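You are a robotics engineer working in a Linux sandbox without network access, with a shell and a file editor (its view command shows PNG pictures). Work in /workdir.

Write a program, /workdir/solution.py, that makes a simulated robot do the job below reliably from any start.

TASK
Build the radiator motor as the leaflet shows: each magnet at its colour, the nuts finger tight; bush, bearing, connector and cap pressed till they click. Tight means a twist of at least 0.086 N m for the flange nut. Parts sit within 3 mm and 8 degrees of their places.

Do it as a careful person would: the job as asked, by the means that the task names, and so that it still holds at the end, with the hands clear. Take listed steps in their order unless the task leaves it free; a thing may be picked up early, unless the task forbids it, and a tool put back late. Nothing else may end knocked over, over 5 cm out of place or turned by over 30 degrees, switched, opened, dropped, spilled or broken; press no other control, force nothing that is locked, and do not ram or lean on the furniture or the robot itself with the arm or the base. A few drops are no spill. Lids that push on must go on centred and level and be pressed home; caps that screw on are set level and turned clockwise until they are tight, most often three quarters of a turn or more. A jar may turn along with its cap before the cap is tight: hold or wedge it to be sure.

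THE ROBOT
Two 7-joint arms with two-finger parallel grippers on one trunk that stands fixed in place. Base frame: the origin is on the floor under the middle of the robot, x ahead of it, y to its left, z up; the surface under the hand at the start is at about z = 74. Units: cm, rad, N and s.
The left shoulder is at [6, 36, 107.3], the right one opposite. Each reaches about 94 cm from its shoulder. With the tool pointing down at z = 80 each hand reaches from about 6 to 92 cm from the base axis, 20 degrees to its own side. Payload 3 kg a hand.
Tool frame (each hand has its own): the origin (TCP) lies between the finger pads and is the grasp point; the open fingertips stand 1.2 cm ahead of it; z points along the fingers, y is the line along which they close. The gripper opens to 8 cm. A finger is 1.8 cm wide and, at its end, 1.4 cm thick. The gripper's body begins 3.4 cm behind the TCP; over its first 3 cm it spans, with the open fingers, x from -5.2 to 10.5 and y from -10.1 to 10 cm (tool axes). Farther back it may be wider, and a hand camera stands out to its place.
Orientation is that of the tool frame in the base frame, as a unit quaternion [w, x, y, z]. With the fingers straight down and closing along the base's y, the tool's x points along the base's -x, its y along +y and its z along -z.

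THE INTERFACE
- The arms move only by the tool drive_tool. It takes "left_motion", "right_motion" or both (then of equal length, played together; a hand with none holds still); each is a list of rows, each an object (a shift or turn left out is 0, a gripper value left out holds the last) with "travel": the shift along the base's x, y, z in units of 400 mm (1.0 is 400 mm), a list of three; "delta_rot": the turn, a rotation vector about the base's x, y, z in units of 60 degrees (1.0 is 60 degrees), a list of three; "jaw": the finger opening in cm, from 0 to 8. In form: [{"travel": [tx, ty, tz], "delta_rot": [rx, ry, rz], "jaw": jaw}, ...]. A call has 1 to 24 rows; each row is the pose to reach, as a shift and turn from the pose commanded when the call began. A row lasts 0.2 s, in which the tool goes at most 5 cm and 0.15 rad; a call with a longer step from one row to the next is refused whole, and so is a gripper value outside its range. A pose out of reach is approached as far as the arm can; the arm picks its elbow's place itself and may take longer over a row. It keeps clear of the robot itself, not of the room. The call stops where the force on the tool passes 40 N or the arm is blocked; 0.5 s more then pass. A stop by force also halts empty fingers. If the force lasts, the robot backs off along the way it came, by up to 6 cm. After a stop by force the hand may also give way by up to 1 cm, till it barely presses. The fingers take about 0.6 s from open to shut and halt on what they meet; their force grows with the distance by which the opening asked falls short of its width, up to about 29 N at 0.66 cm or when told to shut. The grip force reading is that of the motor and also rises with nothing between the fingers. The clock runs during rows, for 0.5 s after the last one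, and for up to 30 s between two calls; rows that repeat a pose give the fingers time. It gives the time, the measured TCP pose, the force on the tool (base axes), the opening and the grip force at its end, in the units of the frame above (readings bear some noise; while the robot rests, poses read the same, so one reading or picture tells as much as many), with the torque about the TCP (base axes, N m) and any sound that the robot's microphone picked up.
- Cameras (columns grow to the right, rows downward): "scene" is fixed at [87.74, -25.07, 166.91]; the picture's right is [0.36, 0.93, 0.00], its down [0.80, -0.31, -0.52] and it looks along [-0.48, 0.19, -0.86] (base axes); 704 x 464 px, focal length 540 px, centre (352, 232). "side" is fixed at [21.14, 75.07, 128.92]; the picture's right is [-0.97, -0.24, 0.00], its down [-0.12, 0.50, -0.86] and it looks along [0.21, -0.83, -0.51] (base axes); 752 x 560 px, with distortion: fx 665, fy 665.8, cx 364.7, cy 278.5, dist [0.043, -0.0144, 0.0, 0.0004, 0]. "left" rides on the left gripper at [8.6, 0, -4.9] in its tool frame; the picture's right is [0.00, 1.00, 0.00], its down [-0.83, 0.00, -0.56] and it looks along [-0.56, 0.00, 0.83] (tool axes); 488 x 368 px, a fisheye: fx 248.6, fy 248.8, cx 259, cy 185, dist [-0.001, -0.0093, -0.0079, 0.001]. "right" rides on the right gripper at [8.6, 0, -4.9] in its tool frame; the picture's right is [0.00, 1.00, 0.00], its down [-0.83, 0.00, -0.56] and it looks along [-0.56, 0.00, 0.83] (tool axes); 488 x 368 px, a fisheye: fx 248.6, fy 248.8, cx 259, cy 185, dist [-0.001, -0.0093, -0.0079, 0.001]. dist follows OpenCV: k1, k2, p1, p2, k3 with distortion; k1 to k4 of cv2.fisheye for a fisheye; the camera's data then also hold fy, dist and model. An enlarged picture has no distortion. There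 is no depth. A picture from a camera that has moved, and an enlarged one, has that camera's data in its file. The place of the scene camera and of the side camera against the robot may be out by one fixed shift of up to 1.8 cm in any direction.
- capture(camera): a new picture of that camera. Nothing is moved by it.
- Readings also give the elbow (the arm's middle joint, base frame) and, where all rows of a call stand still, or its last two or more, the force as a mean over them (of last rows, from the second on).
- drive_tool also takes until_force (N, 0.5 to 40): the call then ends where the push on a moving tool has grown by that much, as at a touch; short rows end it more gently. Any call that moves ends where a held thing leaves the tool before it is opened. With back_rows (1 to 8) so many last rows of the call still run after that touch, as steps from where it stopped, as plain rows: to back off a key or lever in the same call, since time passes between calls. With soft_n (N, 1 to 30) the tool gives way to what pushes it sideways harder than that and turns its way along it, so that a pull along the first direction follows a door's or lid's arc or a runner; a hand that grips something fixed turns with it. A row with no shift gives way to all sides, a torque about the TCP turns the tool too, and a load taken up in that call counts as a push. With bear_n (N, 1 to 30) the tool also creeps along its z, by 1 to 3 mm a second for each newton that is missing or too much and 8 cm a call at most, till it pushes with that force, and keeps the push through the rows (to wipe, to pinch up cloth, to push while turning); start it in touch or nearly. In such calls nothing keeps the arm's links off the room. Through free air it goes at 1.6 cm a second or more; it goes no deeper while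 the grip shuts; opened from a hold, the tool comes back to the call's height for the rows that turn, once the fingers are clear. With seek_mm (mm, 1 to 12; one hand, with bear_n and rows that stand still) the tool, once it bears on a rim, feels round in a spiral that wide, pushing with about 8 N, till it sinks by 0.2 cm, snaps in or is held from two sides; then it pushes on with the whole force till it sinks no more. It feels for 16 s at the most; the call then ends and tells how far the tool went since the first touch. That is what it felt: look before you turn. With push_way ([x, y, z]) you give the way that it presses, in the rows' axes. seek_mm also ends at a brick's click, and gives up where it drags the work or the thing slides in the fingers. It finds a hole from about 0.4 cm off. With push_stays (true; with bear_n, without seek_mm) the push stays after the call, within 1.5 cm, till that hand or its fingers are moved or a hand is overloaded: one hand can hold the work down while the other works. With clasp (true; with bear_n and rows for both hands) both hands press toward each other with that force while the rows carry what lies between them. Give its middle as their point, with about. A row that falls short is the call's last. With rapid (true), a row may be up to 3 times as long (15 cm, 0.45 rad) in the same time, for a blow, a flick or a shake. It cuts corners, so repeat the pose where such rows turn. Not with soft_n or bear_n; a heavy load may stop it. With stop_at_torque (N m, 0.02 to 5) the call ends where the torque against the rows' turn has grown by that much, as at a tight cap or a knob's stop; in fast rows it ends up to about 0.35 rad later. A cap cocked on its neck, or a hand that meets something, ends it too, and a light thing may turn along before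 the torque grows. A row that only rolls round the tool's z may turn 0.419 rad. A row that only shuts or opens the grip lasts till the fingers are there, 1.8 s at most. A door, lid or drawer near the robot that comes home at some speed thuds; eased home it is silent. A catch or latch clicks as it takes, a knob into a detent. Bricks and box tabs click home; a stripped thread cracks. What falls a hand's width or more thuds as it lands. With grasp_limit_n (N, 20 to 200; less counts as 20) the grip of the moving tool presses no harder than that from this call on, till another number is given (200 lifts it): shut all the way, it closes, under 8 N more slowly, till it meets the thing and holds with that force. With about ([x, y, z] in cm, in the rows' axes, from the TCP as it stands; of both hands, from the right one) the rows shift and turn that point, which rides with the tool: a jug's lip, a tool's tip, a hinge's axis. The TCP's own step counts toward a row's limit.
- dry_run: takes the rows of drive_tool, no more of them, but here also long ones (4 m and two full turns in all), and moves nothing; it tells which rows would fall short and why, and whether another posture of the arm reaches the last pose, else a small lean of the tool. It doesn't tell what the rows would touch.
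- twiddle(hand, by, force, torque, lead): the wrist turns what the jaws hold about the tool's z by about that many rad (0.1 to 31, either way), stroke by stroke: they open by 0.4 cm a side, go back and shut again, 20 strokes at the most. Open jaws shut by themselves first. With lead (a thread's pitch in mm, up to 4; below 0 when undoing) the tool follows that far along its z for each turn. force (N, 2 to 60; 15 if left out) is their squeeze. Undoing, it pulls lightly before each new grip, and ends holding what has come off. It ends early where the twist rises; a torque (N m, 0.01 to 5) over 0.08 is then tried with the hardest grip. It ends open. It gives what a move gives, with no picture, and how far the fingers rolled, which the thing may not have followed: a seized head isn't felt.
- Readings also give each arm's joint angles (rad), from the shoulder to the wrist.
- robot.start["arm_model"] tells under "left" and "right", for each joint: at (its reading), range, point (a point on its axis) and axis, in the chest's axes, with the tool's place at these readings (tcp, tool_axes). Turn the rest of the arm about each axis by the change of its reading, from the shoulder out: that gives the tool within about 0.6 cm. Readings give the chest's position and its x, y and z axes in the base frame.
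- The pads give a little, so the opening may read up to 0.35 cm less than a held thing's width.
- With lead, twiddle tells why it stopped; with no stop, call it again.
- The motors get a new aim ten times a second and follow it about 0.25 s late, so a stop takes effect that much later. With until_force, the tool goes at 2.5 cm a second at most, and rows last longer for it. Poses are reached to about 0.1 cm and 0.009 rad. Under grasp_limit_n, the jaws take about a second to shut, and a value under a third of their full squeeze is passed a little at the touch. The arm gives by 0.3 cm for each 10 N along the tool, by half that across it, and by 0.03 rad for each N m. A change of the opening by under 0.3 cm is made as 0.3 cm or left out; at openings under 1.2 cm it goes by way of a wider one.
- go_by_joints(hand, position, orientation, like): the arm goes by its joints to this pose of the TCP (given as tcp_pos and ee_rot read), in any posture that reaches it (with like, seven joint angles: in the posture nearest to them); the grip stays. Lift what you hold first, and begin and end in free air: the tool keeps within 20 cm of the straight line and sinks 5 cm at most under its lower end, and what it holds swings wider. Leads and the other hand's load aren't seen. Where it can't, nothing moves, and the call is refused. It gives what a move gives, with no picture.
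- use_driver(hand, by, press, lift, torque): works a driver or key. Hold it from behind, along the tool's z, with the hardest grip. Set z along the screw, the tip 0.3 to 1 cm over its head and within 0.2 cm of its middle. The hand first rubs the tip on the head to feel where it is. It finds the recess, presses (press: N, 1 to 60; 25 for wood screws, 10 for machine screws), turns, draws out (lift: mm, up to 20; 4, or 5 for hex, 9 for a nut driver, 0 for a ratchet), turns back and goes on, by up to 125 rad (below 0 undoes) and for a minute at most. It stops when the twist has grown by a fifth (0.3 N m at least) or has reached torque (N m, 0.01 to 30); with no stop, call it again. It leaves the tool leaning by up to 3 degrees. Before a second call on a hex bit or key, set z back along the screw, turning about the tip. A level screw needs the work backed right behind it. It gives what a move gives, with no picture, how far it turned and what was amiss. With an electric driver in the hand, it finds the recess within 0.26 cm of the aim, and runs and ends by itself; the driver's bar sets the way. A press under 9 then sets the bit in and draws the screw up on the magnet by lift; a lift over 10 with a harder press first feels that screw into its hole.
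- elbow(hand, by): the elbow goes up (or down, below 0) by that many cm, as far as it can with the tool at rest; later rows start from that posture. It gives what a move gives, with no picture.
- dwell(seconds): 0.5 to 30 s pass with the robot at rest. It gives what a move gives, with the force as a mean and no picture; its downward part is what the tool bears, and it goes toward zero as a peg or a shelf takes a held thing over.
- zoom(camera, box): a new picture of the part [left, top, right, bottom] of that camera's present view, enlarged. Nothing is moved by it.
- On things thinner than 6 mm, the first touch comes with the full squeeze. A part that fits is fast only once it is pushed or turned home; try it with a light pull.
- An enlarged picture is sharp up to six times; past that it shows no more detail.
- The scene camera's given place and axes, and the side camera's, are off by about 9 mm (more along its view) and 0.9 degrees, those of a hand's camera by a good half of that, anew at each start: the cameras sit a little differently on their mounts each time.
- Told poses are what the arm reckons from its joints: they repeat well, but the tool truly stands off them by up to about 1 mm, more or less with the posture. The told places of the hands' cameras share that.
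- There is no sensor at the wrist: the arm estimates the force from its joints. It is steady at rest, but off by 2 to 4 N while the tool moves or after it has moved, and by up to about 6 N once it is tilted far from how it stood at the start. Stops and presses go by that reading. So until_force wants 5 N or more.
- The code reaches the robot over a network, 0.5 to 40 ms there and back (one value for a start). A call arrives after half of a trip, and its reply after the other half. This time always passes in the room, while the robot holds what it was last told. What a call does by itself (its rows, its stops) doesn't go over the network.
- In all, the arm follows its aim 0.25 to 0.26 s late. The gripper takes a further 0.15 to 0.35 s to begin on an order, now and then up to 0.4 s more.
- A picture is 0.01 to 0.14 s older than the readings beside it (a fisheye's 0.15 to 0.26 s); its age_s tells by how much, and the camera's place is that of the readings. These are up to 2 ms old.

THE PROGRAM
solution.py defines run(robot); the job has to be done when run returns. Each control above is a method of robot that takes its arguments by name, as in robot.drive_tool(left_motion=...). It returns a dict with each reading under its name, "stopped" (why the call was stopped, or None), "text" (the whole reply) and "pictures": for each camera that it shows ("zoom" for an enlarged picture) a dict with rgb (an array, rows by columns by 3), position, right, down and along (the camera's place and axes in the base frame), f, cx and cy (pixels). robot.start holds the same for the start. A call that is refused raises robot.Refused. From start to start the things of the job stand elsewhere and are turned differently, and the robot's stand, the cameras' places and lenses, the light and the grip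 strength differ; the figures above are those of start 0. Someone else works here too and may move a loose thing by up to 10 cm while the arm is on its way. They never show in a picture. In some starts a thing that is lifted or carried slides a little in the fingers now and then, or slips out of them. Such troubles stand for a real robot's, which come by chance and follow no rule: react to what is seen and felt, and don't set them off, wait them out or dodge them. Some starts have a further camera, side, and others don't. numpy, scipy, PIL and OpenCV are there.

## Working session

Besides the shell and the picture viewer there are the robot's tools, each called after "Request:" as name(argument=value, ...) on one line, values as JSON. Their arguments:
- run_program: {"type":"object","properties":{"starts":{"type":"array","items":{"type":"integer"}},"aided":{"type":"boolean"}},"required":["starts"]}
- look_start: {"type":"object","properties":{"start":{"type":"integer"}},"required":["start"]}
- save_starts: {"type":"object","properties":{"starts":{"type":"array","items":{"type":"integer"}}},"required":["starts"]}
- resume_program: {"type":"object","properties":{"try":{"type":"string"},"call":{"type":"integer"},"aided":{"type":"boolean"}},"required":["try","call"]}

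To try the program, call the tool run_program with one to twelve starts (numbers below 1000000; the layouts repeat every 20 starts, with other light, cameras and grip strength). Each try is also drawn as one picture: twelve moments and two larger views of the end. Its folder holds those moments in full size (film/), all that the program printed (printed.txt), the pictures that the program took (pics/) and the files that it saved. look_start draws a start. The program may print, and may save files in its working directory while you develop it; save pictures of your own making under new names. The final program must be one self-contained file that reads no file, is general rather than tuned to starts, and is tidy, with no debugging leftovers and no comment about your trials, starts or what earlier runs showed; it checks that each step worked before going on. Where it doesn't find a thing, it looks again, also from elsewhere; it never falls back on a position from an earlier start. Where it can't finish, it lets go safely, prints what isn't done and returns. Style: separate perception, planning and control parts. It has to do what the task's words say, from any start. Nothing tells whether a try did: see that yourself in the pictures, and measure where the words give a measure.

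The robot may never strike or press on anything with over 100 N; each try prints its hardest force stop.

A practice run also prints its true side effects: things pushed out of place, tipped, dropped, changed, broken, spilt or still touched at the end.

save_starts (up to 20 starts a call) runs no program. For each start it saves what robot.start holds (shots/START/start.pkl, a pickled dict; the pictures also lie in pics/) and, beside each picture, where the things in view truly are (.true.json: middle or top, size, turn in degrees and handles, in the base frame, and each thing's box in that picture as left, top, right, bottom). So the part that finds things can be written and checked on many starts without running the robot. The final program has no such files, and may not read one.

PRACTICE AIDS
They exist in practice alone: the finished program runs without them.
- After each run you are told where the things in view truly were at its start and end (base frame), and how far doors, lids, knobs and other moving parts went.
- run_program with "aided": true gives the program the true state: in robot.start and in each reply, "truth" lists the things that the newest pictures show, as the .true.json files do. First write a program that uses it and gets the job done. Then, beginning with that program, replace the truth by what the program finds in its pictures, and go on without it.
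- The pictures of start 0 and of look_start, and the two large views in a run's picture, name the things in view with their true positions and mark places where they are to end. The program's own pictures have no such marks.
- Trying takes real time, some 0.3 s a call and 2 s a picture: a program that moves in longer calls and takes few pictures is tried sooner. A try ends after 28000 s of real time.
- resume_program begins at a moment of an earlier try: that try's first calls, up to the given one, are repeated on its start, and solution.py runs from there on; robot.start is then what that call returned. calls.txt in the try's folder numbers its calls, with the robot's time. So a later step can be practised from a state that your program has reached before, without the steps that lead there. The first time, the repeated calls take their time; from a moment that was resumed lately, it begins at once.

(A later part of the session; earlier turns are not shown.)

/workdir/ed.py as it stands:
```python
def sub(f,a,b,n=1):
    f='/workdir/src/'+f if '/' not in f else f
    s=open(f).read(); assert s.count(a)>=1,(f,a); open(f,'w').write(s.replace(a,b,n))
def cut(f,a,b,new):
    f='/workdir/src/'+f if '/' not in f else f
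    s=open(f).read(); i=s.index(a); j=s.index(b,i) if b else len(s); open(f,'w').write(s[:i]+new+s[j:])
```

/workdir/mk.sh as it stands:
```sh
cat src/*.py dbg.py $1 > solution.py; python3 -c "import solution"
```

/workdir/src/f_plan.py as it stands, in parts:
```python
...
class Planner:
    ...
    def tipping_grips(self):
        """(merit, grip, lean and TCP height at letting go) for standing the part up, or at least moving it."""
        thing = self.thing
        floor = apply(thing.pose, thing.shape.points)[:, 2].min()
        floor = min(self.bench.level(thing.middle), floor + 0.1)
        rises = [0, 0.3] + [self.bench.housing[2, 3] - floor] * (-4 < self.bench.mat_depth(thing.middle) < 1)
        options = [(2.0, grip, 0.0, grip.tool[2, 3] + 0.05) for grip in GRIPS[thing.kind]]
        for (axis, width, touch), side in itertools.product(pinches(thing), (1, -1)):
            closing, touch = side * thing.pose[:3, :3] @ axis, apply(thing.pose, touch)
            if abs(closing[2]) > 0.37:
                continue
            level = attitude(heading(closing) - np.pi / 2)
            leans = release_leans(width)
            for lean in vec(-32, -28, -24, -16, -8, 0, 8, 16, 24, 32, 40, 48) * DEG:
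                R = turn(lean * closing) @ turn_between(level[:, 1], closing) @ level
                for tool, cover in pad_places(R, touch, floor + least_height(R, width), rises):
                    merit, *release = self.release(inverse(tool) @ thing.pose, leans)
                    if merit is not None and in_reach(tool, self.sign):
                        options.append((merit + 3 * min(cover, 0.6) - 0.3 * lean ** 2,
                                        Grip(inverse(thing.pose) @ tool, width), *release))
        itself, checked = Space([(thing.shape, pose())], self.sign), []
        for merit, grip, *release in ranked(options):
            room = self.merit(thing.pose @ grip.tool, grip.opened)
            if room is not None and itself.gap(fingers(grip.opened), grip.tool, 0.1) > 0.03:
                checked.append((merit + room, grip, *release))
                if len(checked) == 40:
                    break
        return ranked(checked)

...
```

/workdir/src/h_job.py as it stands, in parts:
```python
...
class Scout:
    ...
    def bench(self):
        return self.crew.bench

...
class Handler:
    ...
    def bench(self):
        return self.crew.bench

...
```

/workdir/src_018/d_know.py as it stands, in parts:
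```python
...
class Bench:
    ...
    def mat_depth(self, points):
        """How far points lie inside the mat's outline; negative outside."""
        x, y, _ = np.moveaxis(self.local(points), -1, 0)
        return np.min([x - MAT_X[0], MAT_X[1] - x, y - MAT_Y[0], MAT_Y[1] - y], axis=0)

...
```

```bash
cd /workdir && python3 - <<'E'
from ed import *
sub('f_plan.py','''        rises = [0, 0.3] + [self.bench.housing[2, 3] - floor] * (-4 < self.bench.mat_depth(thing.middle) < 1)
''','''        rises = (0, 0.3, self.bench.housing[2, 3] - floor) if -4 < self.bench.mat_depth(thing.middle) < 1 else (0, 0.3)
''')
E
(python3 t7.py 20 21 22 23 24 > /tmp/a.txt 2>&1 & python3 t7.py 25 26 27 28 29 > /tmp/b.txt 2>&1; wait); cat /tmp/a.txt /tmp/b.txt | grep -v "blobs\|Counter"
```

```text
== 20 [51.98 -2.  ] [ 90. 270.] [52.   -2.01]
   red magnet [32.7 13.8 74.6] 85  tip -9.3 w2.88 [-170.    0.   -5.] rel 0 [40. 14.] 0.3
   blue magnet [31.8 20.  75.3] 0  tip 2.4 w0.60 [-57.   8.  -0.] rel 8 [40. 19.] 0.3
   brush [ 53.6 -22.1  75.4] 0  tip 2.4 w2.02 [75. -0.  0.] rel 0 [ 50. -26.] 0.5
   spacer [ 31.2 -32.4  74.2] 0  tip 1.6 w1.70 [15. 16. -0.] rel 16 [ 40. -32.] 0.6
   nut [ 33.7 -44.2  74.4] 0  tip 2.3 w1.21 [27. 16. -0.] rel 16 [ 40. -32.] 0.4
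   nut [ 33.1 -27.8  74.3] 0  tip 2.3 w1.21 [34. 16. -0.] rel 16 [ 40. -28.] 0.5
   nut [ 30.8 -19.6  74.4] 0  tip 2.3 w1.21 [34. 16. -0.] rel 16 [ 40. -26.] 0.5
   connector [ 32.8 -13.2  74.6] 99  tip -8.6 w2.60 [-2.  0.  9.] rel 0 [ 40. -14.] 0.8
== 21 [47.1  -2.04] [ 90. 270.] [47.09 -2.02]
   red magnet [30.9 14.5 76.7] 8  tip 2.2 w0.60 [19. 16. -7.] rel 20 [36.  6.] 0.4
   blue magnet [26.5 20.7 75.6] 0  tip 2.2 w0.60 [-101.   32.    0.] rel 32 [38. 23.] 0.4
   armature [ 65.9 -33.2  77.7] 0  route 4 0.3
   brush [ 52.8 -38.3  75.4] 35  tip 2.3 w0.88 [112. -28. -10.] rel 4 [ 51. -32.] 0.5
   brush [ 28.4 -19.8  74.7] 0  tip 1.5 w0.88 [19. 16. -0.] rel 16 [ 39. -24.] 0.7
   brush [32.7 -2.4 75.6] 0  tip 2.3 w2.02 [18. -0.  0.] rel 0 [ 35. -10.] 1.1
   bearing [ 27.6 -16.   74.6] 0  tip 2.2 w2.60 [30.  8. -0.] rel 8 [ 35. -10.] 1.0
   nut [ 30.4 -24.   75.5] 0  tip 2.3 w1.21 [56. 16. -0.] rel 16 [ 35. -20.] 0.6
   connector [ 24.8 -10.5  74.9] 92  tip 0.7 w1.97 [228. -24.  -2.] rel 52 [ 34. -10.] 0.8
== 22 [52.17 -1.94] [ 90. 270.] [52.16 -1.88]
   blue magnet [32.4 11.8 74.9] 89  tip -7.7 w2.88 [-16.  -8.   1.] rel 0 [40. 12.] 0.6
   spacer [ 32.1 -44.8  74.4] 0  tip 1.7 w1.70 [-0. 16. -0.] rel 16 [ 40. -32.] 0.9
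   nut [ 31.4 -34.8  74.5] 0  tip 2.2 w1.21 [ 9. 24. -0.] rel 24 [ 40. -32.] 0.5
   connector [ 66.  -35.5  74.8] 93  tip 0.5 w1.97 [-21. -24.  -3.] rel 48 [ 57. -31.] 0.6
== 23 [47.22  2.98] [ 90. 270.] [47.24  3.  ]
   bush [ 67.1 -28.7  74.5] 0  route 4 0.2
   blue magnet [27.3 23.7 75.5] 0  tip 2.1 w0.60 [11. 24. -0.] rel 24 [35. 19.] 0.4
   blue magnet [35.7 27.5 76.4] 0  low 0.26 0.0
   brush [28.4  5.  74.6] 0  tip 1.9 w0.88 [-41.  -0.   0.] rel 0 [35. 12.] 0.7
   brush [ 35.1 -36.1  74.6] 0  tip 2.1 w0.88 [ 4.  8. -0.] rel 8 [ 41. -19.] 0.5
   brush [ 27.6 -18.2  74.6] 0  tip 2.1 w2.02 [151. -24.  -0.] rel -24 [ 41. -17.] 0.5
   cap [ 27.2 -26.2  74.5] 0  tip 2.2 w4.00 [30. 24. -0.] rel 24 [ 37. -25.] 1.3
   connector [35.1  2.4 75.6] 97  tip -8.8 w2.60 [-21.  -8.  -7.] rel 0 [35. 11.] 1.9
== 24 [47.    3.12] [ 90. 270.] [46.95  3.17]
   red magnet [30.5 36.2 76.4] 0  tip 2.2 w0.60 [20. 24. -0.] rel 24 [35. 16.] 0.4
   blue magnet [35.5 27.7 76.4] 0  tip 2.3 w0.60 [-0.  8. -0.] rel 8 [39. 30.] 0.3
   blue magnet [28.5 25.5 75.2] 77  NO GRIP 0.2
   brush [ 28.2 -27.1  74.6] 0  tip 2.0 w2.02 [-21.  24.  -0.] rel 24 [ 41. -27.] 0.4
   connector [ 52.9 -17.6  75.6] 89  tip 1.0 w1.97 [-48. -28.  -1.] rel 52 [ 50. -22.] 0.9
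== 25 [52.14 -1.95] [ 90. 270.] [52.12 -1.84]
   brush [ 49.6 -41.6  74.7] 177  tip -9.1 w0.88 [ 89. -24.   2.] rel 48 [ 51. -31.] 0.6
   brush [ 58.2 -39.4  74.6] 0  tip 2.4 w2.02 [95. -0.  0.] rel 0 [ 56. -32.] 0.5
   brush [ 31.7 -26.8  74.6] 0  tip 1.9 w2.02 [100.  24.  -0.] rel 24 [ 40. -26.] 0.5
   nut [ 39.9 -40.5  74.7] 93  tip -6.4 w1.56 [-42. -16.   0.] rel 56 [ 41. -31.] 0.3
   cap [ 31.3 -32.3  74.6] 0  tip 2.3 w4.00 [30. 24. -0.] rel 24 [ 40. -32.] 1.1
   connector [ 65.9 -34.1  75.2] 92  tip -8.5 w2.60 [133.  -0.   2.] rel 0 [ 56. -32.] 0.6
== 26 [ 52.04 -11.99] [ 90. 270.] [ 52.   -11.98]
   red magnet [36.4 31.  75.5] 0  low 0.28 0.1
   brush [ 64.7 -32.1  75.2] 43  tip 1.5 w0.88 [-10.  24.   1.] rel -20 [ 52. -40.] 0.6
   bearing [ 32.8 -34.   74.5] 0  tip 2.1 w2.60 [15. 16. -0.] rel 16 [ 40. -36.] 1.0
   connector [ 60.6 -39.7  75.6] 95  tip -8.1 w2.60 [104.  -0.   5.] rel 0 [ 56. -40.] 0.8
== 27 [47.1   8.01] [ 90. 270.] [47.12  7.98]
   red magnet [30.9 45.1 76. ] 13  tip 2.2 w0.60 [-77. -32.  -3.] rel -20 [35. 13.] 0.3
   red magnet [26.7 21.8 75.5] 0  tip 1.8 w0.60 [-130.   48.    0.] rel 48 [34. 14.] 0.5
   blue magnet [32.4 22.7 76.4] 0  tip 2.4 w0.60 [-62.  16.  -0.] rel 16 [35. 20.] 0.3
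   blue magnet [35.6 32.5 76.4] 0  tip 2.3 w0.60 [-0. 16. -0.] rel 16 [39. 31.] 0.3
   connector [26.4 -9.8 74.7] 88  tip 0.9 w1.97 [151.  48.   5.] rel -32 [ 36. -11.] 0.5
== 28 [47.06  3.11] [ 90. 270.] [46.85  3.04]
   blue magnet [26.5 28.8 75.5] 0  tip 2.0 w0.60 [-78.  32.   0.] rel 32 [35. 19.] 0.6
   blue magnet [35.5 27.6 76.4] 0  tip 2.3 w0.60 [-0.  8. -0.] rel 8 [39. 28.] 0.3
   brush [ 26.6 -22.4  74.6] 0  tip 1.9 w2.02 [159. -24.  -0.] rel -24 [ 39. -25.] 0.5
   nut [ 32.1 -21.2  75.4] 0  tip 2.3 w1.21 [47. 16. -0.] rel 16 [ 37. -21.] 0.5
   nut [ 27.3 -16.4  74.5] 0  tip 2.3 w1.21 [54. 16. -0.] rel 16 [ 37. -21.] 0.7
   connector [ 27.4 -10.   75.4] 166  tip -9.6 w1.38 [-10. -31. -15.] rel 48 [ 36. -14.] 1.0
== 29 [52.14 -2.07] [ 90. 270.] [52.12 -2.09]
   bush [ 32.8 -27.9  74.5] 0  tip 2.3 w2.00 [30. 16. -0.] rel 16 [ 40. -10.] 1.3
   connector [ 63.6 -21.3  75.8] 87  tip 0.8 w1.97 [-52. -24. -10.] rel 52 [ 57. -29.] 1.6
```

```bash
cd /workdir && sh mk.sh && python3 -c "import solution" && cp -r src src_019
```

```text
(no output)
```

Request:
run_program(starts=[44,45,50,51,52,53,54,55,56,57,58,59])

```text
start 44: the simulator could not run this start; take another

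start 45: the simulator could not run this start; take another

start 50: the program ran to its end; ended at 2333 s after 997 calls; force stops 1, the hardest at 60 N; side effects: none; picture: runs/019_start50/film.png
truly, at the start (base frame, cm): red field magnet middle [32.8, 48.7, 75.4], turned 116.0 degrees; blue field magnet middle [35.6, 32.5, 76.3], turned -90.0 degrees; red field magnet middle [26.7, 16.9, 75.4], turned -16.0 degrees; blue field magnet middle [31.7, 25.4, 76.3], turned 130.0 degrees; rewound armature middle [39.6, -37.2, 77.5], turned -176.0 degrees; brush plate middle [49.5, 23.5, 75.7], turned -90.0 degrees; carbon brush middle [34.7, 7.1, 75.4], turned -93.0 degrees; carbon brush middle [33.2, 2.2, 75.4], turned -160.0 degrees; carbon brush middle [47.3, -9.1, 75.4], turned -64.0 degrees; carbon brush middle [52.4, -12.3, 75.4], turned 63.0 degrees; nylon spacer middle [37.9, -5.9, 75.2], turned 147.0 degrees; motor end shield middle [50.3, 40.4, 75.7], turned 170.0 degrees; bronze bush middle [31.5, -17.7, 75.4], turned 161.0 degrees; shaft bearing middle [60.6, -26.6, 74.4], turned -56.0 degrees; flange nut middle [34.1, -8.0, 75.3], turned -90.0 degrees; flange nut middle [26.4, -13.8, 74.4], turned -54.0 degrees
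truly, at the end (base frame, cm): red field magnet middle [47.1, 4.0, 77.5], turned -90.0 degrees; blue field magnet middle [51.2, 8.0, 77.5], turned 0.0 degrees; red field magnet middle [47.1, 12.0, 77.5], turned 90.0 degrees; blue field magnet middle [43.0, 8.0, 77.5], turned -180.0 degrees; rewound armature middle [47.1, 8.0, 78.8], turned -132.0 degrees; brush plate middle [46.0, 8.0, 80.1], turned -90.0 degrees; carbon brush middle [49.6, 8.0, 80.1], turned 0.0 degrees; carbon brush middle [47.1, 5.5, 80.1], turned 90.0 degrees; carbon brush middle [44.5, 8.0, 80.1], turned 0.0 degrees; carbon brush middle [47.1, 10.6, 80.1], turned -90.0 degrees; nylon spacer middle [47.1, 8.0, 81.0], turned 148.0 degrees; motor end shield middle [46.9, 8.0, 81.7], turned -90.0 degrees; bronze bush middle [47.1, 8.0, 75.8], turned 175.0 degrees; shaft bearing middle [47.1, 8.0, 81.8], turned 34.0 degrees; flange nut middle [51.0, 12.6, 81.6], turned -129.0 degrees; flange nut middle [42.5, 4.2, 81.6], turned -66.0 degrees
The plate has to be taken again: the right arm was stopped: stopped in row 13 (right hand): the arm was blocked; the commanded pose is now the measured one.
The brush has to be taken again: the right arm was stopped: stopped in row 14 (right hand): the arm was blocked; the commanded pose is now the measured one.
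A patch of the bench was left out: the right arm was stopped: stopped in row 5 (right hand): the arm was blocked (forearm on something outside); the commanded pose is now the measured one.

start 51: the simulator could not run this start; take another

start 52: the program ran to its end; ended at 2089 s after 927 calls; force stops 0; side effects: pressed on shopfront with the arm or base; picture: runs/019_start52/film.png
truly, at the start (base frame, cm): red field magnet middle [32.7, 30.4, 75.4], turned 47.0 degrees; blue field magnet middle [40.6, 22.5, 76.3], turned -90.0 degrees; red field magnet middle [37.0, 2.7, 76.3], turned -84.0 degrees; blue field magnet middle [37.1, 16.2, 76.3], turned 93.0 degrees; rewound armature middle [60.8, -15.5, 78.4], turned 94.0 degrees; brush plate middle [54.5, 13.5, 75.7], turned -90.0 degrees; carbon brush middle [48.3, -43.4, 74.5], turned -75.0 degrees; carbon brush middle [32.3, -39.4, 74.5], turned -93.0 degrees; carbon brush middle [36.8, -24.2, 75.4], turned -108.0 degrees; carbon brush middle [54.6, -30.2, 75.4], turned 154.0 degrees; nylon spacer middle [62.2, -24.3, 75.2], turned 92.0 degrees; motor end shield middle [54.2, 31.0, 75.7], turned -54.0 degrees; bronze bush middle [79.2, -26.3, 74.5], turned -118.0 degrees; shaft bearing middle [58.0, -43.1, 74.4], turned -147.0 degrees; flange nut middle [39.1, -18.0, 75.3], turned -90.0 degrees; flange nut middle [30.4, -22.8, 74.4], turned -156.0 degrees
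truly, at the end (base frame, cm): red field magnet middle [52.1, 2.1, 77.5], turned 90.0 degrees; blue field magnet middle [48.1, -2.0, 77.5], turned -179.0 degrees; red field magnet middle [52.1, -6.0, 77.5], turned -90.0 degrees; blue field magnet middle [56.2, -2.0, 77.5], turned 0.0 degrees; rewound armature middle [52.1, -2.0, 78.8], turned 109.0 degrees; brush plate middle [51.1, -2.0, 80.1], turned -90.0 degrees; carbon brush middle [54.7, -1.9, 80.1], turned -180.0 degrees; carbon brush middle [49.6, -2.0, 80.1], turned 1.0 degrees; carbon brush middle [52.1, 0.6, 80.1], turned -89.0 degrees; carbon brush middle [52.1, -4.4, 80.1], turned -89.0 degrees; nylon spacer middle [52.1, -2.0, 81.0], turned 108.0 degrees; motor end shield middle [51.9, -2.0, 81.7], turned -90.0 degrees; bronze bush middle [52.1, -2.0, 75.8], turned -118.0 degrees; shaft bearing middle [52.1, -2.0, 81.8], turned -101.0 degrees; flange nut middle [56.0, -6.6, 81.6], turned -85.0 degrees; flange nut middle [47.5, -5.8, 81.6], turned -149.0 degrees
The spacer has to be taken again: the spacer is not where it was.
The connector has to be taken again: the right arm was stopped: stopped in row 5 (right hand): the arm was blocked; the commanded pose is now the measured one.
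The connector has to be taken again: the right arm was stopped: stopped in row 2 (right hand): the arm was blocked (forearm on something outside); the commanded pose is now the measured one.
A patch of the bench was left out: the right arm was stopped: stopped in row 2 (right hand): the arm was blocked; the commanded pose is now the measured one.
The connector has to be taken again: the right arm was stopped: stopped in row 1 (right hand): the arm was blocked (forearm on something outside); the commanded pose is now the measured one.
The connector has to be taken again: the right arm was stopped: stopped in row 8 (right hand): the arm was blocked (forearm on something outside); the commanded pose is now the measured one.

start 53: the program did not end by itself; ended at 100 s after 56 calls; force stops 0; side effects: none; picture: runs/019_start53/film.png
truly, at the start (base frame, cm): red field magnet middle [45.4, 31.5, 76.3], turned 115.0 degrees; blue field magnet middle [40.6, 22.5, 76.3], turned -90.0 degrees; red field magnet middle [38.1, 3.7, 76.3], turned 78.0 degrees; blue field magnet middle [32.5, 21.2, 75.4], turned 158.0 degrees; rewound armature middle [60.9, -14.9, 78.3], turned -27.0 degrees; brush plate middle [56.4, 12.1, 75.7], turned 93.0 degrees; carbon brush middle [31.6, 0.3, 74.5], turned -147.0 degrees; carbon brush middle [38.7, -28.2, 75.4], turned 123.0 degrees; carbon brush middle [31.8, -15.6, 74.5], turned 71.0 degrees; carbon brush middle [64.9, -39.1, 74.5], turned 17.0 degrees; nylon spacer middle [31.6, -22.3, 74.3], turned -92.0 degrees; motor end shield middle [62.8, 28.2, 75.7], turned 160.0 degrees; bronze bush middle [42.6, -26.9, 75.4], turned -85.0 degrees; shaft bearing middle [58.2, -44.6, 74.4], turned 60.0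 degrees; flange nut middle [39.1, -18.0, 75.3], turned -90.0 degrees; flange nut middle [42.4, -22.3, 75.3], turned -114.0 degrees
truly, at the end (base frame, cm): red field magnet middle [45.4, 31.5, 76.3], turned 115.0 degrees; blue field magnet middle [40.6, 22.5, 76.3], turned -90.0 degrees; red field magnet middle [38.1, 3.7, 76.3], turned 78.0 degrees; blue field magnet middle [32.5, 21.2, 75.4], turned 158.0 degrees; rewound armature middle [60.9, -14.9, 78.3], turned -27.0 degrees; brush plate middle [56.4, 12.1, 75.7], turned 93.0 degrees; carbon brush middle [31.6, 0.3, 74.5], turned -147.0 degrees; carbon brush middle [38.7, -28.2, 75.4], turned 123.0 degrees; carbon brush middle [31.8, -15.6, 74.5], turned 71.0 degrees; carbon brush middle [64.9, -39.1, 74.5], turned 17.0 degrees; nylon spacer middle [31.6, -22.3, 74.3], turned -92.0 degrees; motor end shield middle [62.8, 28.2, 75.7], turned 160.0 degrees; bronze bush middle [42.6, -26.9, 75.4], turned -85.0 degrees; shaft bearing middle [58.2, -44.6, 74.4], turned 60.0 degrees; flange nut middle [39.1, -18.0, 75.3], turned -90.0 degrees; flange nut middle [42.4, -22.3, 75.3], turned -114.0 degrees

start 54: the simulator could not run this start; take another

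start 55: the program ran to its end; ended at 497 s after 272 calls; force stops 0; side effects: none; picture: runs/019_start55/film.png
truly, at the start (base frame, cm): red field magnet middle [41.0, 42.4, 76.3], turned 76.0 degrees; blue field magnet middle [40.6, 32.5, 76.3], turned -90.0 degrees; red field magnet middle [33.5, 17.6, 75.0], turned 18.0 degrees; blue field magnet middle [31.9, 27.1, 75.4], turned 9.0 degrees; rewound armature middle [56.1, -8.0, 78.4], turned -90.0 degrees; brush plate middle [54.5, 23.5, 75.7], turned -90.0 degrees; carbon brush middle [31.9, -7.6, 74.5], turned -133.0 degrees; carbon brush middle [42.3, -17.6, 75.4], turned 75.0 degrees; carbon brush middle [64.0, -6.3, 75.4], turned 10.0 degrees; carbon brush middle [34.4, -26.7, 75.1], turned -1.0 degrees; nylon spacer middle [32.3, 2.8, 74.3], turned 89.0 degrees; motor end shield middle [52.4, 41.3, 75.7], turned -58.0 degrees; bronze bush middle [61.4, -15.7, 75.4], turned 75.0 degrees; shaft bearing middle [46.6, -6.1, 75.3], turned -98.0 degrees; flange nut middle [39.1, -8.0, 75.3], turned -90.0 degrees; flange nut middle [42.9, -12.6, 75.3], turned -62.0 degrees
truly, at the end (base frame, cm): red field magnet middle [52.1, 12.1, 77.5], turned 90.0 degrees; blue field magnet middle [40.6, 32.5, 76.3], turned -90.0 degrees; red field magnet middle [33.5, 17.6, 74.9], turned 19.0 degrees; blue field magnet middle [31.9, 27.1, 75.4], turned 9.0 degrees; rewound armature middle [56.1, -8.0, 78.4], turned -90.0 degrees; brush plate middle [54.5, 23.5, 75.7], turned -90.0 degrees; carbon brush middle [31.9, -7.6, 74.5], turned -133.0 degrees; carbon brush middle [42.3, -17.6, 75.4], turned 75.0 degrees; carbon brush middle [64.0, -6.3, 75.4], turned 10.0 degrees; carbon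 brush middle [34.4, -26.7, 75.1], turned -1.0 degrees; nylon spacer middle [32.3, 2.8, 74.3], turned 89.0 degrees; motor end shield middle [52.4, 41.3, 75.7], turned -58.0 degrees; bronze bush middle [52.1, 8.0, 75.8], turned 165.0 degrees; shaft bearing middle [46.6, -6.1, 75.3], turned -98.0 degrees; flange nut middle [39.1, -8.0, 75.3], turned -90.0 degrees; flange nut middle [42.9, -12.6, 75.3], turned -62.0 degrees
The red magnet has to be taken again: the fingers met something on their way down.
The red magnet has to be taken again: the fingers met something on their way down.
The red magnet has to be taken again: the fingers met something on their way down.
The red magnet has to be taken again: the fingers met something on their way down.
The red magnet has to be taken again: the fingers met something on their way down.
The red magnet has to be taken again: the fingers met something on their way down.
The red magnet has to be taken again: the fingers met something on their way down.
Stopped, as the red magnet could not be taken. Not fitted: 1 x red magnet, 2 x blue magnet, 1 x armature, 1 x plate, 4 x brush, 1 x spacer, 1 x bearing, 1 x shield, 4 x nut, 1 x cap, 1 x connector.

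start 56: the simulator could not run this start; take another

start 57: the simulator could not run this start; take another

start 58: the simulator could not run this start; take another

start 59: the program ran to its end; ended at 2198 s after 949 calls; force stops 0; side effects: none; picture: runs/019_start59/film.png
truly, at the start (base frame, cm): red field magnet middle [38.9, 31.0, 74.6], turned -24.0 degrees; blue field magnet middle [40.6, 17.5, 76.3], turned -90.0 degrees; red field magnet middle [40.6, 5.5, 76.3], turned -90.0 degrees; blue field magnet middle [37.2, 13.9, 76.3], turned 91.0 degrees; rewound armature middle [44.7, -50.6, 77.5], turned 174.0 degrees; brush plate middle [54.5, 8.5, 75.7], turned -90.0 degrees; carbon brush middle [64.6, -33.4, 75.2], turned -37.0 degrees; carbon brush middle [66.5, -49.3, 74.5], turned -130.0 degrees; carbon brush middle [62.1, -29.1, 75.4], turned -104.0 degrees; carbon brush middle [32.1, -19.4, 74.5], turned -30.0 degrees; nylon spacer middle [61.9, -38.8, 75.2], turned -109.0 degrees; motor end shield middle [56.0, 30.0, 75.5], turned 7.0 degrees; bronze bush middle [58.8, -48.5, 74.5], turned 152.0 degrees; shaft bearing middle [44.8, -31.0, 75.3], turned -62.0 degrees; flange nut middle [39.1, -23.0, 75.3], turned -90.0 degrees; flange nut middle [31.8, -31.0, 74.4], turned 171.0 degrees
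truly, at the end (base frame, cm): red field magnet middle [52.1, -2.9, 77.5], turned 90.0 degrees; blue field magnet middle [48.1, -7.0, 77.5], turned -180.0 degrees; red field magnet middle [52.1, -11.1, 77.5], turned -90.0 degrees; blue field magnet middle [56.1, -7.0, 77.5], turned -1.0 degrees; rewound armature middle [52.1, -7.0, 78.8], turned -141.0 degrees; brush plate middle [51.0, -7.0, 80.1], turned -90.0 degrees; carbon brush middle [49.7, -7.0, 80.1], turned 179.0 degrees; carbon brush middle [54.7, -7.0, 80.1], turned -178.0 degrees; carbon brush middle [52.2, -9.5, 80.1], turned -91.0 degrees; carbon brush middle [52.2, -4.4, 80.1], turned -90.0 degrees; nylon spacer middle [52.1, -7.0, 81.0], turned -80.0 degrees; motor end shield middle [52.0, -7.0, 81.7], turned -90.0 degrees; bronze bush middle [52.1, -7.0, 75.8], turned -147.0 degrees; shaft bearing middle [52.1, -7.0, 81.8], turned -31.0 degrees; flange nut middle [47.5, -10.9, 81.6], turned -93.0 degrees; flange nut middle [56.0, -11.6, 81.6], turned -151.0 degrees
The brush does not sit right yet.
```

```bash
cd /workdir; free -m; df -h . | tail -1; ls runs | tail -14; ls -la runs/019_start53 runs/019_start44 2>&1 | head -40; tail -5 runs/019_start53/printed.txt; tail -3 runs/019_start53/calls.txt; tail -3 runs/019_start53/notes.txt | cut -c1-300; cat /sys/fs/cgroup/memory.max /sys/fs/cgroup/memory.peak /sys/fs/cgroup/memory.events 2>/dev/null
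```

```text
               total        used        free      shared  buff/cache   available
Mem:            3984         252        3825          13          59        3731
Swap:              0           0           0
/dev/vda        252G  3.2G   78G   4% /
018_start40
018_start43
019_start44
019_start45
019_start50
019_start51
019_start52
019_start53
019_start54
019_start55
019_start56
019_start57
019_start58
019_start59
runs/019_start44:
total 7024
drwxr-xr-x  4 agent agent    4096 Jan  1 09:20 .
drwxr-xr-x 48 agent agent    4096 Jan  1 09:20 ..
drwxr-xr-x  2 agent agent    4096 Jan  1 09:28 .link
-rw-r--r--  1 agent agent    1163 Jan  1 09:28 notes.txt
drwxr-xr-x  2 agent agent    4096 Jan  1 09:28 pics
-rw-r--r--  1 agent agent       0 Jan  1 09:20 printed.txt
-rw-r--r--  1 agent agent   29435 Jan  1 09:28 replies.txt
-rw-r--r--  1 agent agent  109924 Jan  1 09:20 solution.py
-rw-r--r--  1 agent agent 7017729 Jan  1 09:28 views.pks

runs/019_start53:
total 8004
drwxr-xr-x  4 agent agent    4096 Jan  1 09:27 .
drwxr-xr-x 48 agent agent    4096 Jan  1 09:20 ..
-rw-r--r--  1 agent agent    1016 Jan  1  1970 calls.txt
drwxr-xr-x  2 agent agent    4096 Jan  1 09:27 film
-rw-r--r--  1 agent agent 1598670 Jan  1  1970 film.png
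-rw-r--r--  1 agent agent    1224 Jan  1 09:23 notes.txt
drwxr-xr-x  2 agent agent    4096 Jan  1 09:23 pics
-rw-r--r--  1 agent agent       0 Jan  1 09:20 printed.txt
-rw-r--r--  1 agent agent   29252 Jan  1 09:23 replies.txt
-rw-r--r--  1 agent agent  109924 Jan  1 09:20 solution.py
-rw-r--r--  1 agent agent 6422361 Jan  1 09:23 views.pks
54 98.9 s drive_tool
55 98.9 s zoom
56 100.2 s zoom
[37 v9] bench [52.04 -2.05 74.97  0.    0.    0.11] [71.64  1.45 74.52  0.    0.   -1.96] [-0.12  0.06  0.04] [1.5707963267948966, 4.71238898038469]
[52 v21] puzzle [39.84  3.1  74.97] 1.2
[52 v21] found stand [ 55.9 -18.1  75.5] t0 0.65; nut [ 39.  -18.1  75.4] t0 0.73; nut [ 42.3 -22.4  75.4] t0 0.65; bush [ 42.5 -27.   75.5] t0 0.72; brush [ 38.7 -28.3  75.5] t0 0.79; spacer [ 31.5 -22.4  74.4] t0 0.59; brush [ 31.7 -15.7  74.6] t0 0.53; nut [ 33.3 -29.4  74.5] t178 0.63; nut [ 48.
```

View /workdir/runs/019_start59/film.png

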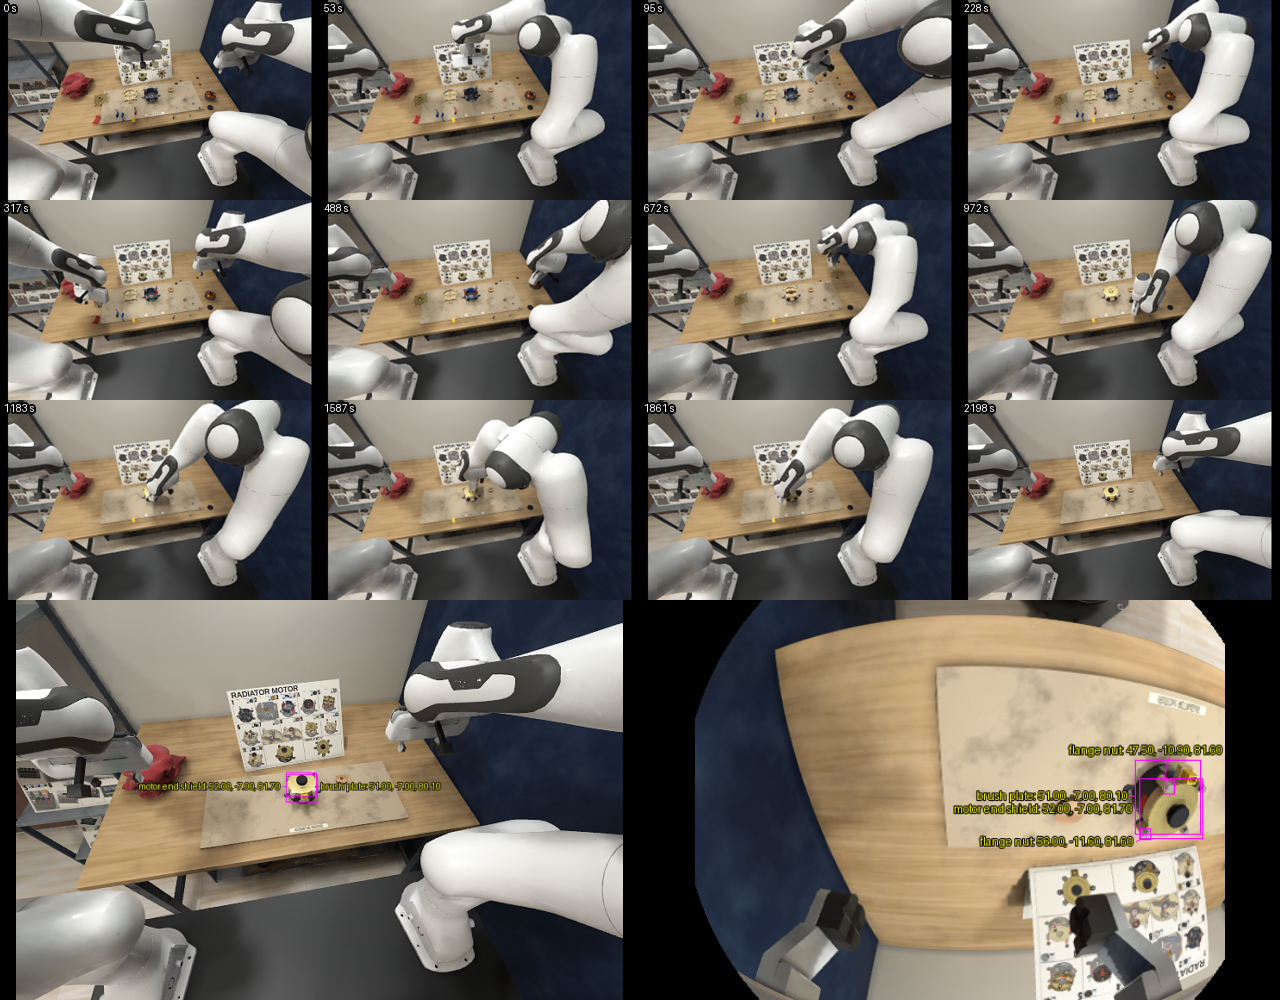

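```bash
cd /workdir && dmesg 2>/dev/null | grep -i "killed\|oom" | tail -5; for s in 44 45 51 53 54 56 57 58; do echo $s $(grep -c '^#' runs/019_start$s/replies.txt) $(stat -c %y runs/019_start$s/replies.txt | cut -c12-19) $(wc -c < runs/019_start$s/printed.txt); done; for s in 50 52 55 59; do echo $s $(stat -c %y runs/019_start$s/replies.txt | cut -c12-19) $(tail -1 runs/019_start$s/notes.txt); done; ps aux --sort=-rss | head -4 | cut -c1-150
```

```text
44 59 09:28:08 0
45 49 09:28:08 0
51 51 09:28:08 0
53 56 09:23:43 0
54 50 09:28:08 0
56 50 09:28:06 0
57 49 09:28:08 0
58 51 09:28:08 0
50 10:48:54 [996 v209] cpu 267 t 2333.3
52 10:39:44 [927 v202] cpu 221 t 2089.3
55 09:43:19 [272 v66] cpu 133 t 497.3
59 10:46:53 [949 v193] cpu 234 t 2197.9
USER       PID %CPU %MEM    VSZ   RSS TTY      STAT START   TIME COMMAND
root         1  0.3  0.3  66268 13832 ?        S<Ll 01:44   2:07 /process_api --firecracker-init --addr 0.0.0.0:2024 --max-ws-buffer-size 32768 --bloc
agent    12503  0.0  0.1   7112  4232 ?        R    11:14   0:00 ps aux --sort=-rss
```

```bash
cd /workdir && for s in 50 52 59; do echo "== $s"; grep -n ">>\|elbow\|swing" runs/019_start$s/notes.txt | grep -v Fitted | cut -c1-230; done
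```

```text
== 50
4:[21 v4] elbow right -0.2 5.1 [ -5.7  -35.51 137.82] [-5.3, -30.6, 137.51] [-0.31 -0.64  0.24  2.74  0.17  1.03 -0.2 ] [-0.295, -0.639, 0.23, 2.744, 0.161, 1.031, -0.194] [0.02 0.  ]
5:[32 v8] elbow right -8.3 0.0 [ 23.9  -29.6  133.78] [18.7, -24.41, 135.0] [ 0.71  0.3   0.08  2.12 -0.03  0.72 -0.7 ] [0.691, 0.3, 0.105, 2.122, -0.028, 0.716, -0.693] [0.05 0.01]
14:[64 v24] elbow right -3.1 6.2 [  5.2  -39.19 139.79] [4.69, -29.88, 139.4] [-0.52 -0.34  0.57  2.55  0.04  1.35 -0.31] [-0.541, -0.346, 0.586, 2.553, 0.051, 1.346, -0.316] [0.05 0.  ]
35:[107 v44] elbow right -11.6 0.0 [ 28.41 -28.81 129.91] [22.1, -22.6, 132.4] [ 0.62  0.44  0.21  2.02 -0.15  0.69 -0.64] [0.609, 0.443, 0.22, 2.019, -0.152, 0.696, -0.639] [0.05 0.  ]
44:[124 v47] elbow right -1.8 5.4 [ -5.79 -37.01 137.7 ] [-5.1, -29.8, 137.39] [-0.33 -0.64  0.26  2.74  0.19  1.03 -0.21] [-0.337, -0.642, 0.269, 2.742, 0.192, 1.033, -0.222] [0.04 0.  ]
84:[224 v67] elbow left 18.4 0.0 [ 10.98  54.09 134.  ] [10.5, 44.89, 138.41] [ 1.21 -0.33 -1.14  2.85  0.    0.73 -2.32] [1.203, -0.323, -1.129, 2.852, 0.019, 0.726, -2.33] [0.06 0.  ]
88:[234 v68] elbow left 10.7 0.0 [  7.81  46.6  138.1 ] [6.31, 36.88, 139.91] [ 0.3  -0.25 -0.11  2.84  0.39  0.86 -2.56] [0.305, -0.253, -0.113, 2.841, 0.387, 0.862, -2.552] [0.01 0.  ]
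119:[320 v83] elbow right 0.2 4.6 [ 12.71 -34.2  139.19] [12.11, -31.3, 139.0] [-1.08 -0.15  1.26  2.56 -0.17  1.03 -0.53] [-1.016, -0.122, 1.189, 2.562, -0.197, 1.033, -0.503] [0.04 0.  ]
125:[334 v86] swing refused
126:[335 v86] elbow right 11.7 0.0 [ 10.31 -14.09 131.2 ] [13.51, -17.01, 132.78] [ 0.99  0.37 -0.17  2.01  0.09  0.77 -0.81] [-1.698, -0.456, 2.487, 2.002, 0.379, 0.808, -1.002] [0.08 0.  ]
133:[348 v89] elbow right 10.6 0.0 [ 12.39 -13.61 130.21] [20.21, -20.6, 132.39] [ 0.86  0.44 -0.04  2.02  0.03  0.68 -0.76] [0.829, 0.442, -0.009, 2.023, 0.007, 0.682, -0.75] [0.02 0.  ]
134:[349 v89] >> The plate has to be taken again: the right arm was stopped: stopped in row 13 (right hand): the arm was blocked; the commanded pose is now the measured one.
136:[350 v89] elbow right -4.4 7.5 [ -1.01 -41.81 138.69] [-2.72, -31.99, 138.48] [-0.14 -0.53  0.33  2.75  0.21  0.91 -0.26] [-0.145, -0.529, 0.337, 2.747, 0.209, 0.915, -0.265] [0.02 0.  ]
163:[419 v105] elbow left -8.5 0.0 [ -4.72  26.79 136.8 ] [-5.61, 35.39, 137.8] [-0.06 -0.62  0.    2.74  0.    1.02 -0.06] [-0.056, -0.621, -0.003, 2.744, -0.002, 1.019, -0.061] [0.05 0.  ]
167:[429 v107] elbow right -10.3 0.0 [ 24.93 -38.   133.88] [21.08, -29.8, 135.6] [ 0.35  0.27  0.11  2.31 -0.05  0.56 -2.18] [0.323, 0.269, 0.138, 2.313, -0.054, 0.567, -2.176] [0.05 0.01]
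183:[470 v114] >> The brush has to be taken again: the right arm was stopped: stopped in row 14 (right hand): the arm was blocked; the commanded pose is now the measured one.
184:[472 v114] elbow right -3.4 7.3 [ -2.3 -40.6 138.5] [-3.49, -31.0, 138.23] [-0.22 -0.57  0.36  2.75  0.24  0.95 -0.28] [-0.213, -0.562, 0.356, 2.747, 0.241, 0.948, -0.276] [0.06 0.  ]
191:[486 v117] elbow right -3.3 1.2 [ 18.31 -34.38 137.52] [16.81, -30.79, 137.71] [ 0.58  0.12 -0.18  2.53  0.04  0.49 -0.68] [0.543, 0.122, -0.143, 2.531, 0.031, 0.485, -0.67] [0.03 0.  ]
205:[524 v123] elbow right -2.1 5.4 [ -5.9  -37.4  137.69] [-5.31, -29.81, 137.31] [-0.32 -0.65  0.25  2.75  0.19  1.03 -0.21] [-0.333, -0.648, 0.267, 2.747, 0.195, 1.026, -0.216] [0.05 0.  ]
214:[560 v131] elbow right -2.2 4.4 [ 18.5  -36.5  137.49] [17.91, -31.2, 137.31] [ 0.86  0.18 -0.74  2.46  0.01  1.03 -0.25] [0.81, 0.171, -0.689, 2.457, -0.002, 1.028, -0.239] [0.05 0.01]
220:[566 v135] >> A patch of the bench was left out: the right arm was stopped: stopped in row 5 (right hand): the arm was blocked (forearm on something outside); the commanded pose is now the measured one.
221:[567 v135] elbow right -4.6 6.0 [  7.82 -40.5  139.59] [7.41, -30.69, 139.48] [-0.61 -0.26  0.66  2.63  0.13  0.98 -0.26] [-0.627, -0.262, 0.675, 2.634, 0.134, 0.983, -0.267] [0.04 0.  ]
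238:[623 v146] elbow left 9.9 0.0 [ 24.11  36.21 134.48] [19.5, 28.61, 136.09] [ 0.44  0.24  0.12  2.34 -0.03  0.56  0.58] [0.429, 0.234, 0.131, 2.344, -0.024, 0.56, 0.578] [0.01 0.01]
245:[640 v149] elbow right -12.2 0.0 [ 25.49 -29.23 132.6 ] [18.3, -23.72, 134.9] [ 0.68  0.31  0.24  2.21 -0.41  1.08 -0.37] [0.667, 0.311, 0.255, 2.208, -0.415, 1.082, -0.368] [0.04 0.  ]
270:[693 v161] elbow right -1.5 5.5 [ -5.81 -36.88 137.69] [-5.2, -29.59, 137.29] [-0.32 -0.64  0.26  2.74  0.18  1.04 -0.2 ] [-0.34, -0.646, 0.278, 2.742, 0.188, 1.038, -0.211] [0.03 0.  ]
314:[805 v181] elbow right -2.8 3.7 [ 11.09 -36.39 139.51] [8.3, -31.11, 139.5] [-0.08 -0.15  0.65  2.86  0.21  0.41 -0.65] [-0.103, -0.148, 0.665, 2.855, 0.218, 0.415, -0.663] [0.07 0.  ]
318:[815 v182] elbow right -10.6 0.0 [ 28.31 -30.49 130.5 ] [22.51, -23.6, 132.61] [ 0.61  0.43  0.11  2.04 -0.07  0.68 -0.79] [0.59, 0.429, 0.133, 2.04, -0.091, 0.684, -0.78] [0.04 0.  ]
332:[851 v187] elbow right -0.7 5.1 [  8.47 -35.71 139.88] [6.51, -31.0, 139.6] [-0.21 -0.23  0.68  2.86  0.22  0.76 -0.19] [-0.182, -0.218, 0.644, 2.854, 0.199, 0.757, -0.185] [0.02 0.  ]
342:[880 v191] elbow right -11.0 0.0 [ 27.2 -26.3 130.1] [20.19, -20.7, 132.41] [ 0.78  0.44  0.15  2.03 -0.09  0.68 -0.85] [0.754, 0.44, 0.169, 2.028, -0.113, 0.682, -0.836] [0.04 0.  ]
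355:[916 v196] elbow right -0.0 4.1 [ 11.01 -34.01 139.5 ] [9.7, -31.09, 139.39] [-0.41 -0.13  0.85  2.82  0.25  0.42 -0.84] [-0.363, -0.126, 0.801, 2.817, 0.237, 0.422, -0.833] [0.05 0.  ]
359:[927 v197] elbow right -11.6 0.0 [ 28.5  -28.71 129.81] [22.1, -22.49, 132.31] [ 0.63  0.45  0.2   2.02 -0.14  0.69 -0.66] [0.613, 0.449, 0.216, 2.018, -0.15, 0.696, -0.646] [0.07 0.  ]
368:[943 v200] elbow right -2.5 5.4 [ -5.59 -37.81 137.81] [-4.99, -29.71, 137.4] [-0.33 -0.64  0.26  2.74  0.18  1.04 -0.21] [-0.34, -0.641, 0.274, 2.737, 0.192, 1.044, -0.216] [0.06 0.  ]
== 52
4:[21 v4] elbow left 9.1 0.0 [ -5.91  44.49 136.5 ] [-5.9, 35.3, 137.71] [-0.05 -0.63 -0.    2.75 -0.01  1.02 -0.05] [-0.056, -0.63, 0.0, 2.747, -0.005, 1.023, -0.052] [0.03 0.  ]
107:[307 v79] elbow left 8.4 0.0 [ 28.99  29.31 129.49] [24.3, 22.9, 130.9] [ 0.59  0.51  0.05  1.88 -0.04  0.75 -0.9 ] [0.607, 0.506, 0.038, 1.885, -0.024, 0.747, -0.902] [0.07 0.  ]
169:[455 v112] >> The spacer has to be taken again: the spacer is not where it was.
298:[786 v172] >> The connector has to be taken again: the right arm was stopped: stopped in row 5 (right hand): the arm was blocked; the commanded pose is now the measured one.
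299:[788 v172] >> The connector has to be taken again: the right arm was stopped: stopped in row 2 (right hand): the arm was blocked (forearm on something outside); the commanded pose is now the measured one.
301:[790 v172] >> A patch of the bench was left out: the right arm was stopped: stopped in row 2 (right hand): the arm was blocked; the commanded pose is now the measured one.
302:[794 v172] elbow right -17.3 0.0 [ 17.39 -50.38 134.3 ] [16.28, -40.39, 138.0] [-1.24  0.22  1.38  2.67 -1.7   0.43  2.01] [-1.206, 0.188, 1.34, 2.669, -1.698, 0.405, 2.023] [0.04 0.  ]
303:[796 v172] elbow right -18.7 0.0 [ 22.49 -48.2  132.7 ] [18.62, -39.6, 137.18] [-0.95  0.3   1.36  2.62 -0.63  0.54  0.6 ] [-0.937, 0.278, 1.354, 2.621, -0.59, 0.529, 0.571] [0.02 0.  ]
304:[798 v172] elbow right -16.0 0.0 [ 29.5  -34.   129.89] [23.0, -27.61, 133.88] [ 0.18  0.4   0.65  2.16 -0.36  1.19  0.02] [0.197, 0.396, 0.63, 2.157, -0.347, 1.183, 0.01] [0.05 0.01]
317:[826 v182] >> The connector has to be taken again: the right arm was stopped: stopped in row 1 (right hand): the arm was blocked (forearm on something outside); the commanded pose is now the measured one.
318:[828 v182] elbow right -17.6 0.0 [ 17.32 -50.82 134.22] [16.3, -40.7, 137.9] [-1.25  0.23  1.37  2.67 -1.68  0.42  1.99] [-1.215, 0.195, 1.337, 2.669, -1.658, 0.398, 1.984] [0.02 0.  ]
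319:[829 v182] >> The connector has to be taken again: the right arm was stopped: stopped in row 8 (right hand): the arm was blocked (forearm on something outside); the commanded pose is now the measured one.
321:[831 v182] elbow right -18.7 0.0 [ 18.51 -52.5  132.5 ] [17.2, -43.19, 137.12] [-1.23  0.31  1.36  2.58 -0.55  0.63  0.46] [-1.215, 0.284, 1.346, 2.585, -0.496, 0.62, 0.428] [0.02 0.01]
322:[833 v182] elbow right -16.1 0.0 [ 29.5  -34.09 129.9 ] [23.11, -27.82, 133.92] [ 0.16  0.4   0.67  2.16 -0.37  1.19  0.03] [0.185, 0.398, 0.644, 2.157, -0.356, 1.185, 0.026] [0.05 0.  ]
324:[838 v183] elbow right -8.4 0.0 [ 24.9  -25.01 131.6 ] [18.91, -20.33, 132.88] [ 0.89  0.42  0.01  2.01 -0.12  1.19 -0.17] [0.867, 0.415, 0.035, 2.012, -0.131, 1.19, -0.168] [0.06 0.  ]
340:[880 v195] elbow right 10.8 0.0 [ 12.61 -22.43 136.2 ] [15.41, -31.39, 138.21] [ 1.26  0.13 -1.15  2.66 -1.58  0.11  2.05] [1.26, 0.126, -1.152, 2.662, -1.548, 0.106, 2.012] [0.01 0.01]
341:[882 v195] elbow right 8.7 0.0 [ 25.6  -28.08 132.19] [25.61, -36.4, 133.41] [-0.05  0.39  0.05  2.12  0.26  1.43  0.22] [-0.04, 0.389, 0.042, 2.122, 0.255, 1.429, 0.22] [0.04 0.  ]
== 59
4:[21 v4] elbow left 10.1 0.0 [ -5.8   45.39 136.32] [-5.78, 35.39, 137.8] [-0.05 -0.63 -0.01  2.75 -0.    1.02 -0.06] [-0.056, -0.625, -0.005, 2.747, 0.0, 1.018, -0.061] [0.03 0.  ]
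48:[155 v46] elbow left 8.4 0.0 [ 20.01  23.1  133.9 ] [13.21, 19.89, 134.82] [ 1.21  0.31 -0.09  2.3  -1.17  1.08 -0.61] [1.18, 0.316, -0.059, 2.297, -1.182, 1.094, -0.606] [0.05 0.  ]
105:[288 v76] elbow left 10.2 0.0 [ -5.81  45.49 136.19] [-5.99, 35.58, 137.69] [-0.04 -0.63 -0.01  2.75 -0.    1.02 -0.05] [-0.042, -0.632, -0.01, 2.754, -0.002, 1.005, -0.051] [0.06 0.  ]
129:[340 v89] >> The brush does not sit right yet.
298:[764 v166] elbow right -12.0 0.0 [ -5.5  -47.3  135.71] [-5.79, -37.29, 137.69] [ 0.04 -0.62 -0.1   2.74 -0.07  1.02 -0.  ] [0.042, -0.625, -0.101, 2.742, -0.066, 1.025, -0.009] [0.05 0.  ]
319:[827 v175] elbow left 8.4 0.0 [ 19.4   37.81 137.01] [14.81, 31.19, 138.4] [-0.26  0.09  0.97  2.64  1.16  0.32 -1.97] [-0.239, 0.084, 0.946, 2.637, 1.164, 0.33, -1.974] [0.03 0.  ]
349:[913 v188] elbow left 10.4 0.0 [ 26.6   29.09 131.7 ] [20.11, 22.89, 133.71] [ 0.7   0.38  0.13  2.09 -0.08  0.68 -2.26] [0.691, 0.377, 0.136, 2.084, -0.084, 0.688, -2.251] [0.02 0.  ]
```

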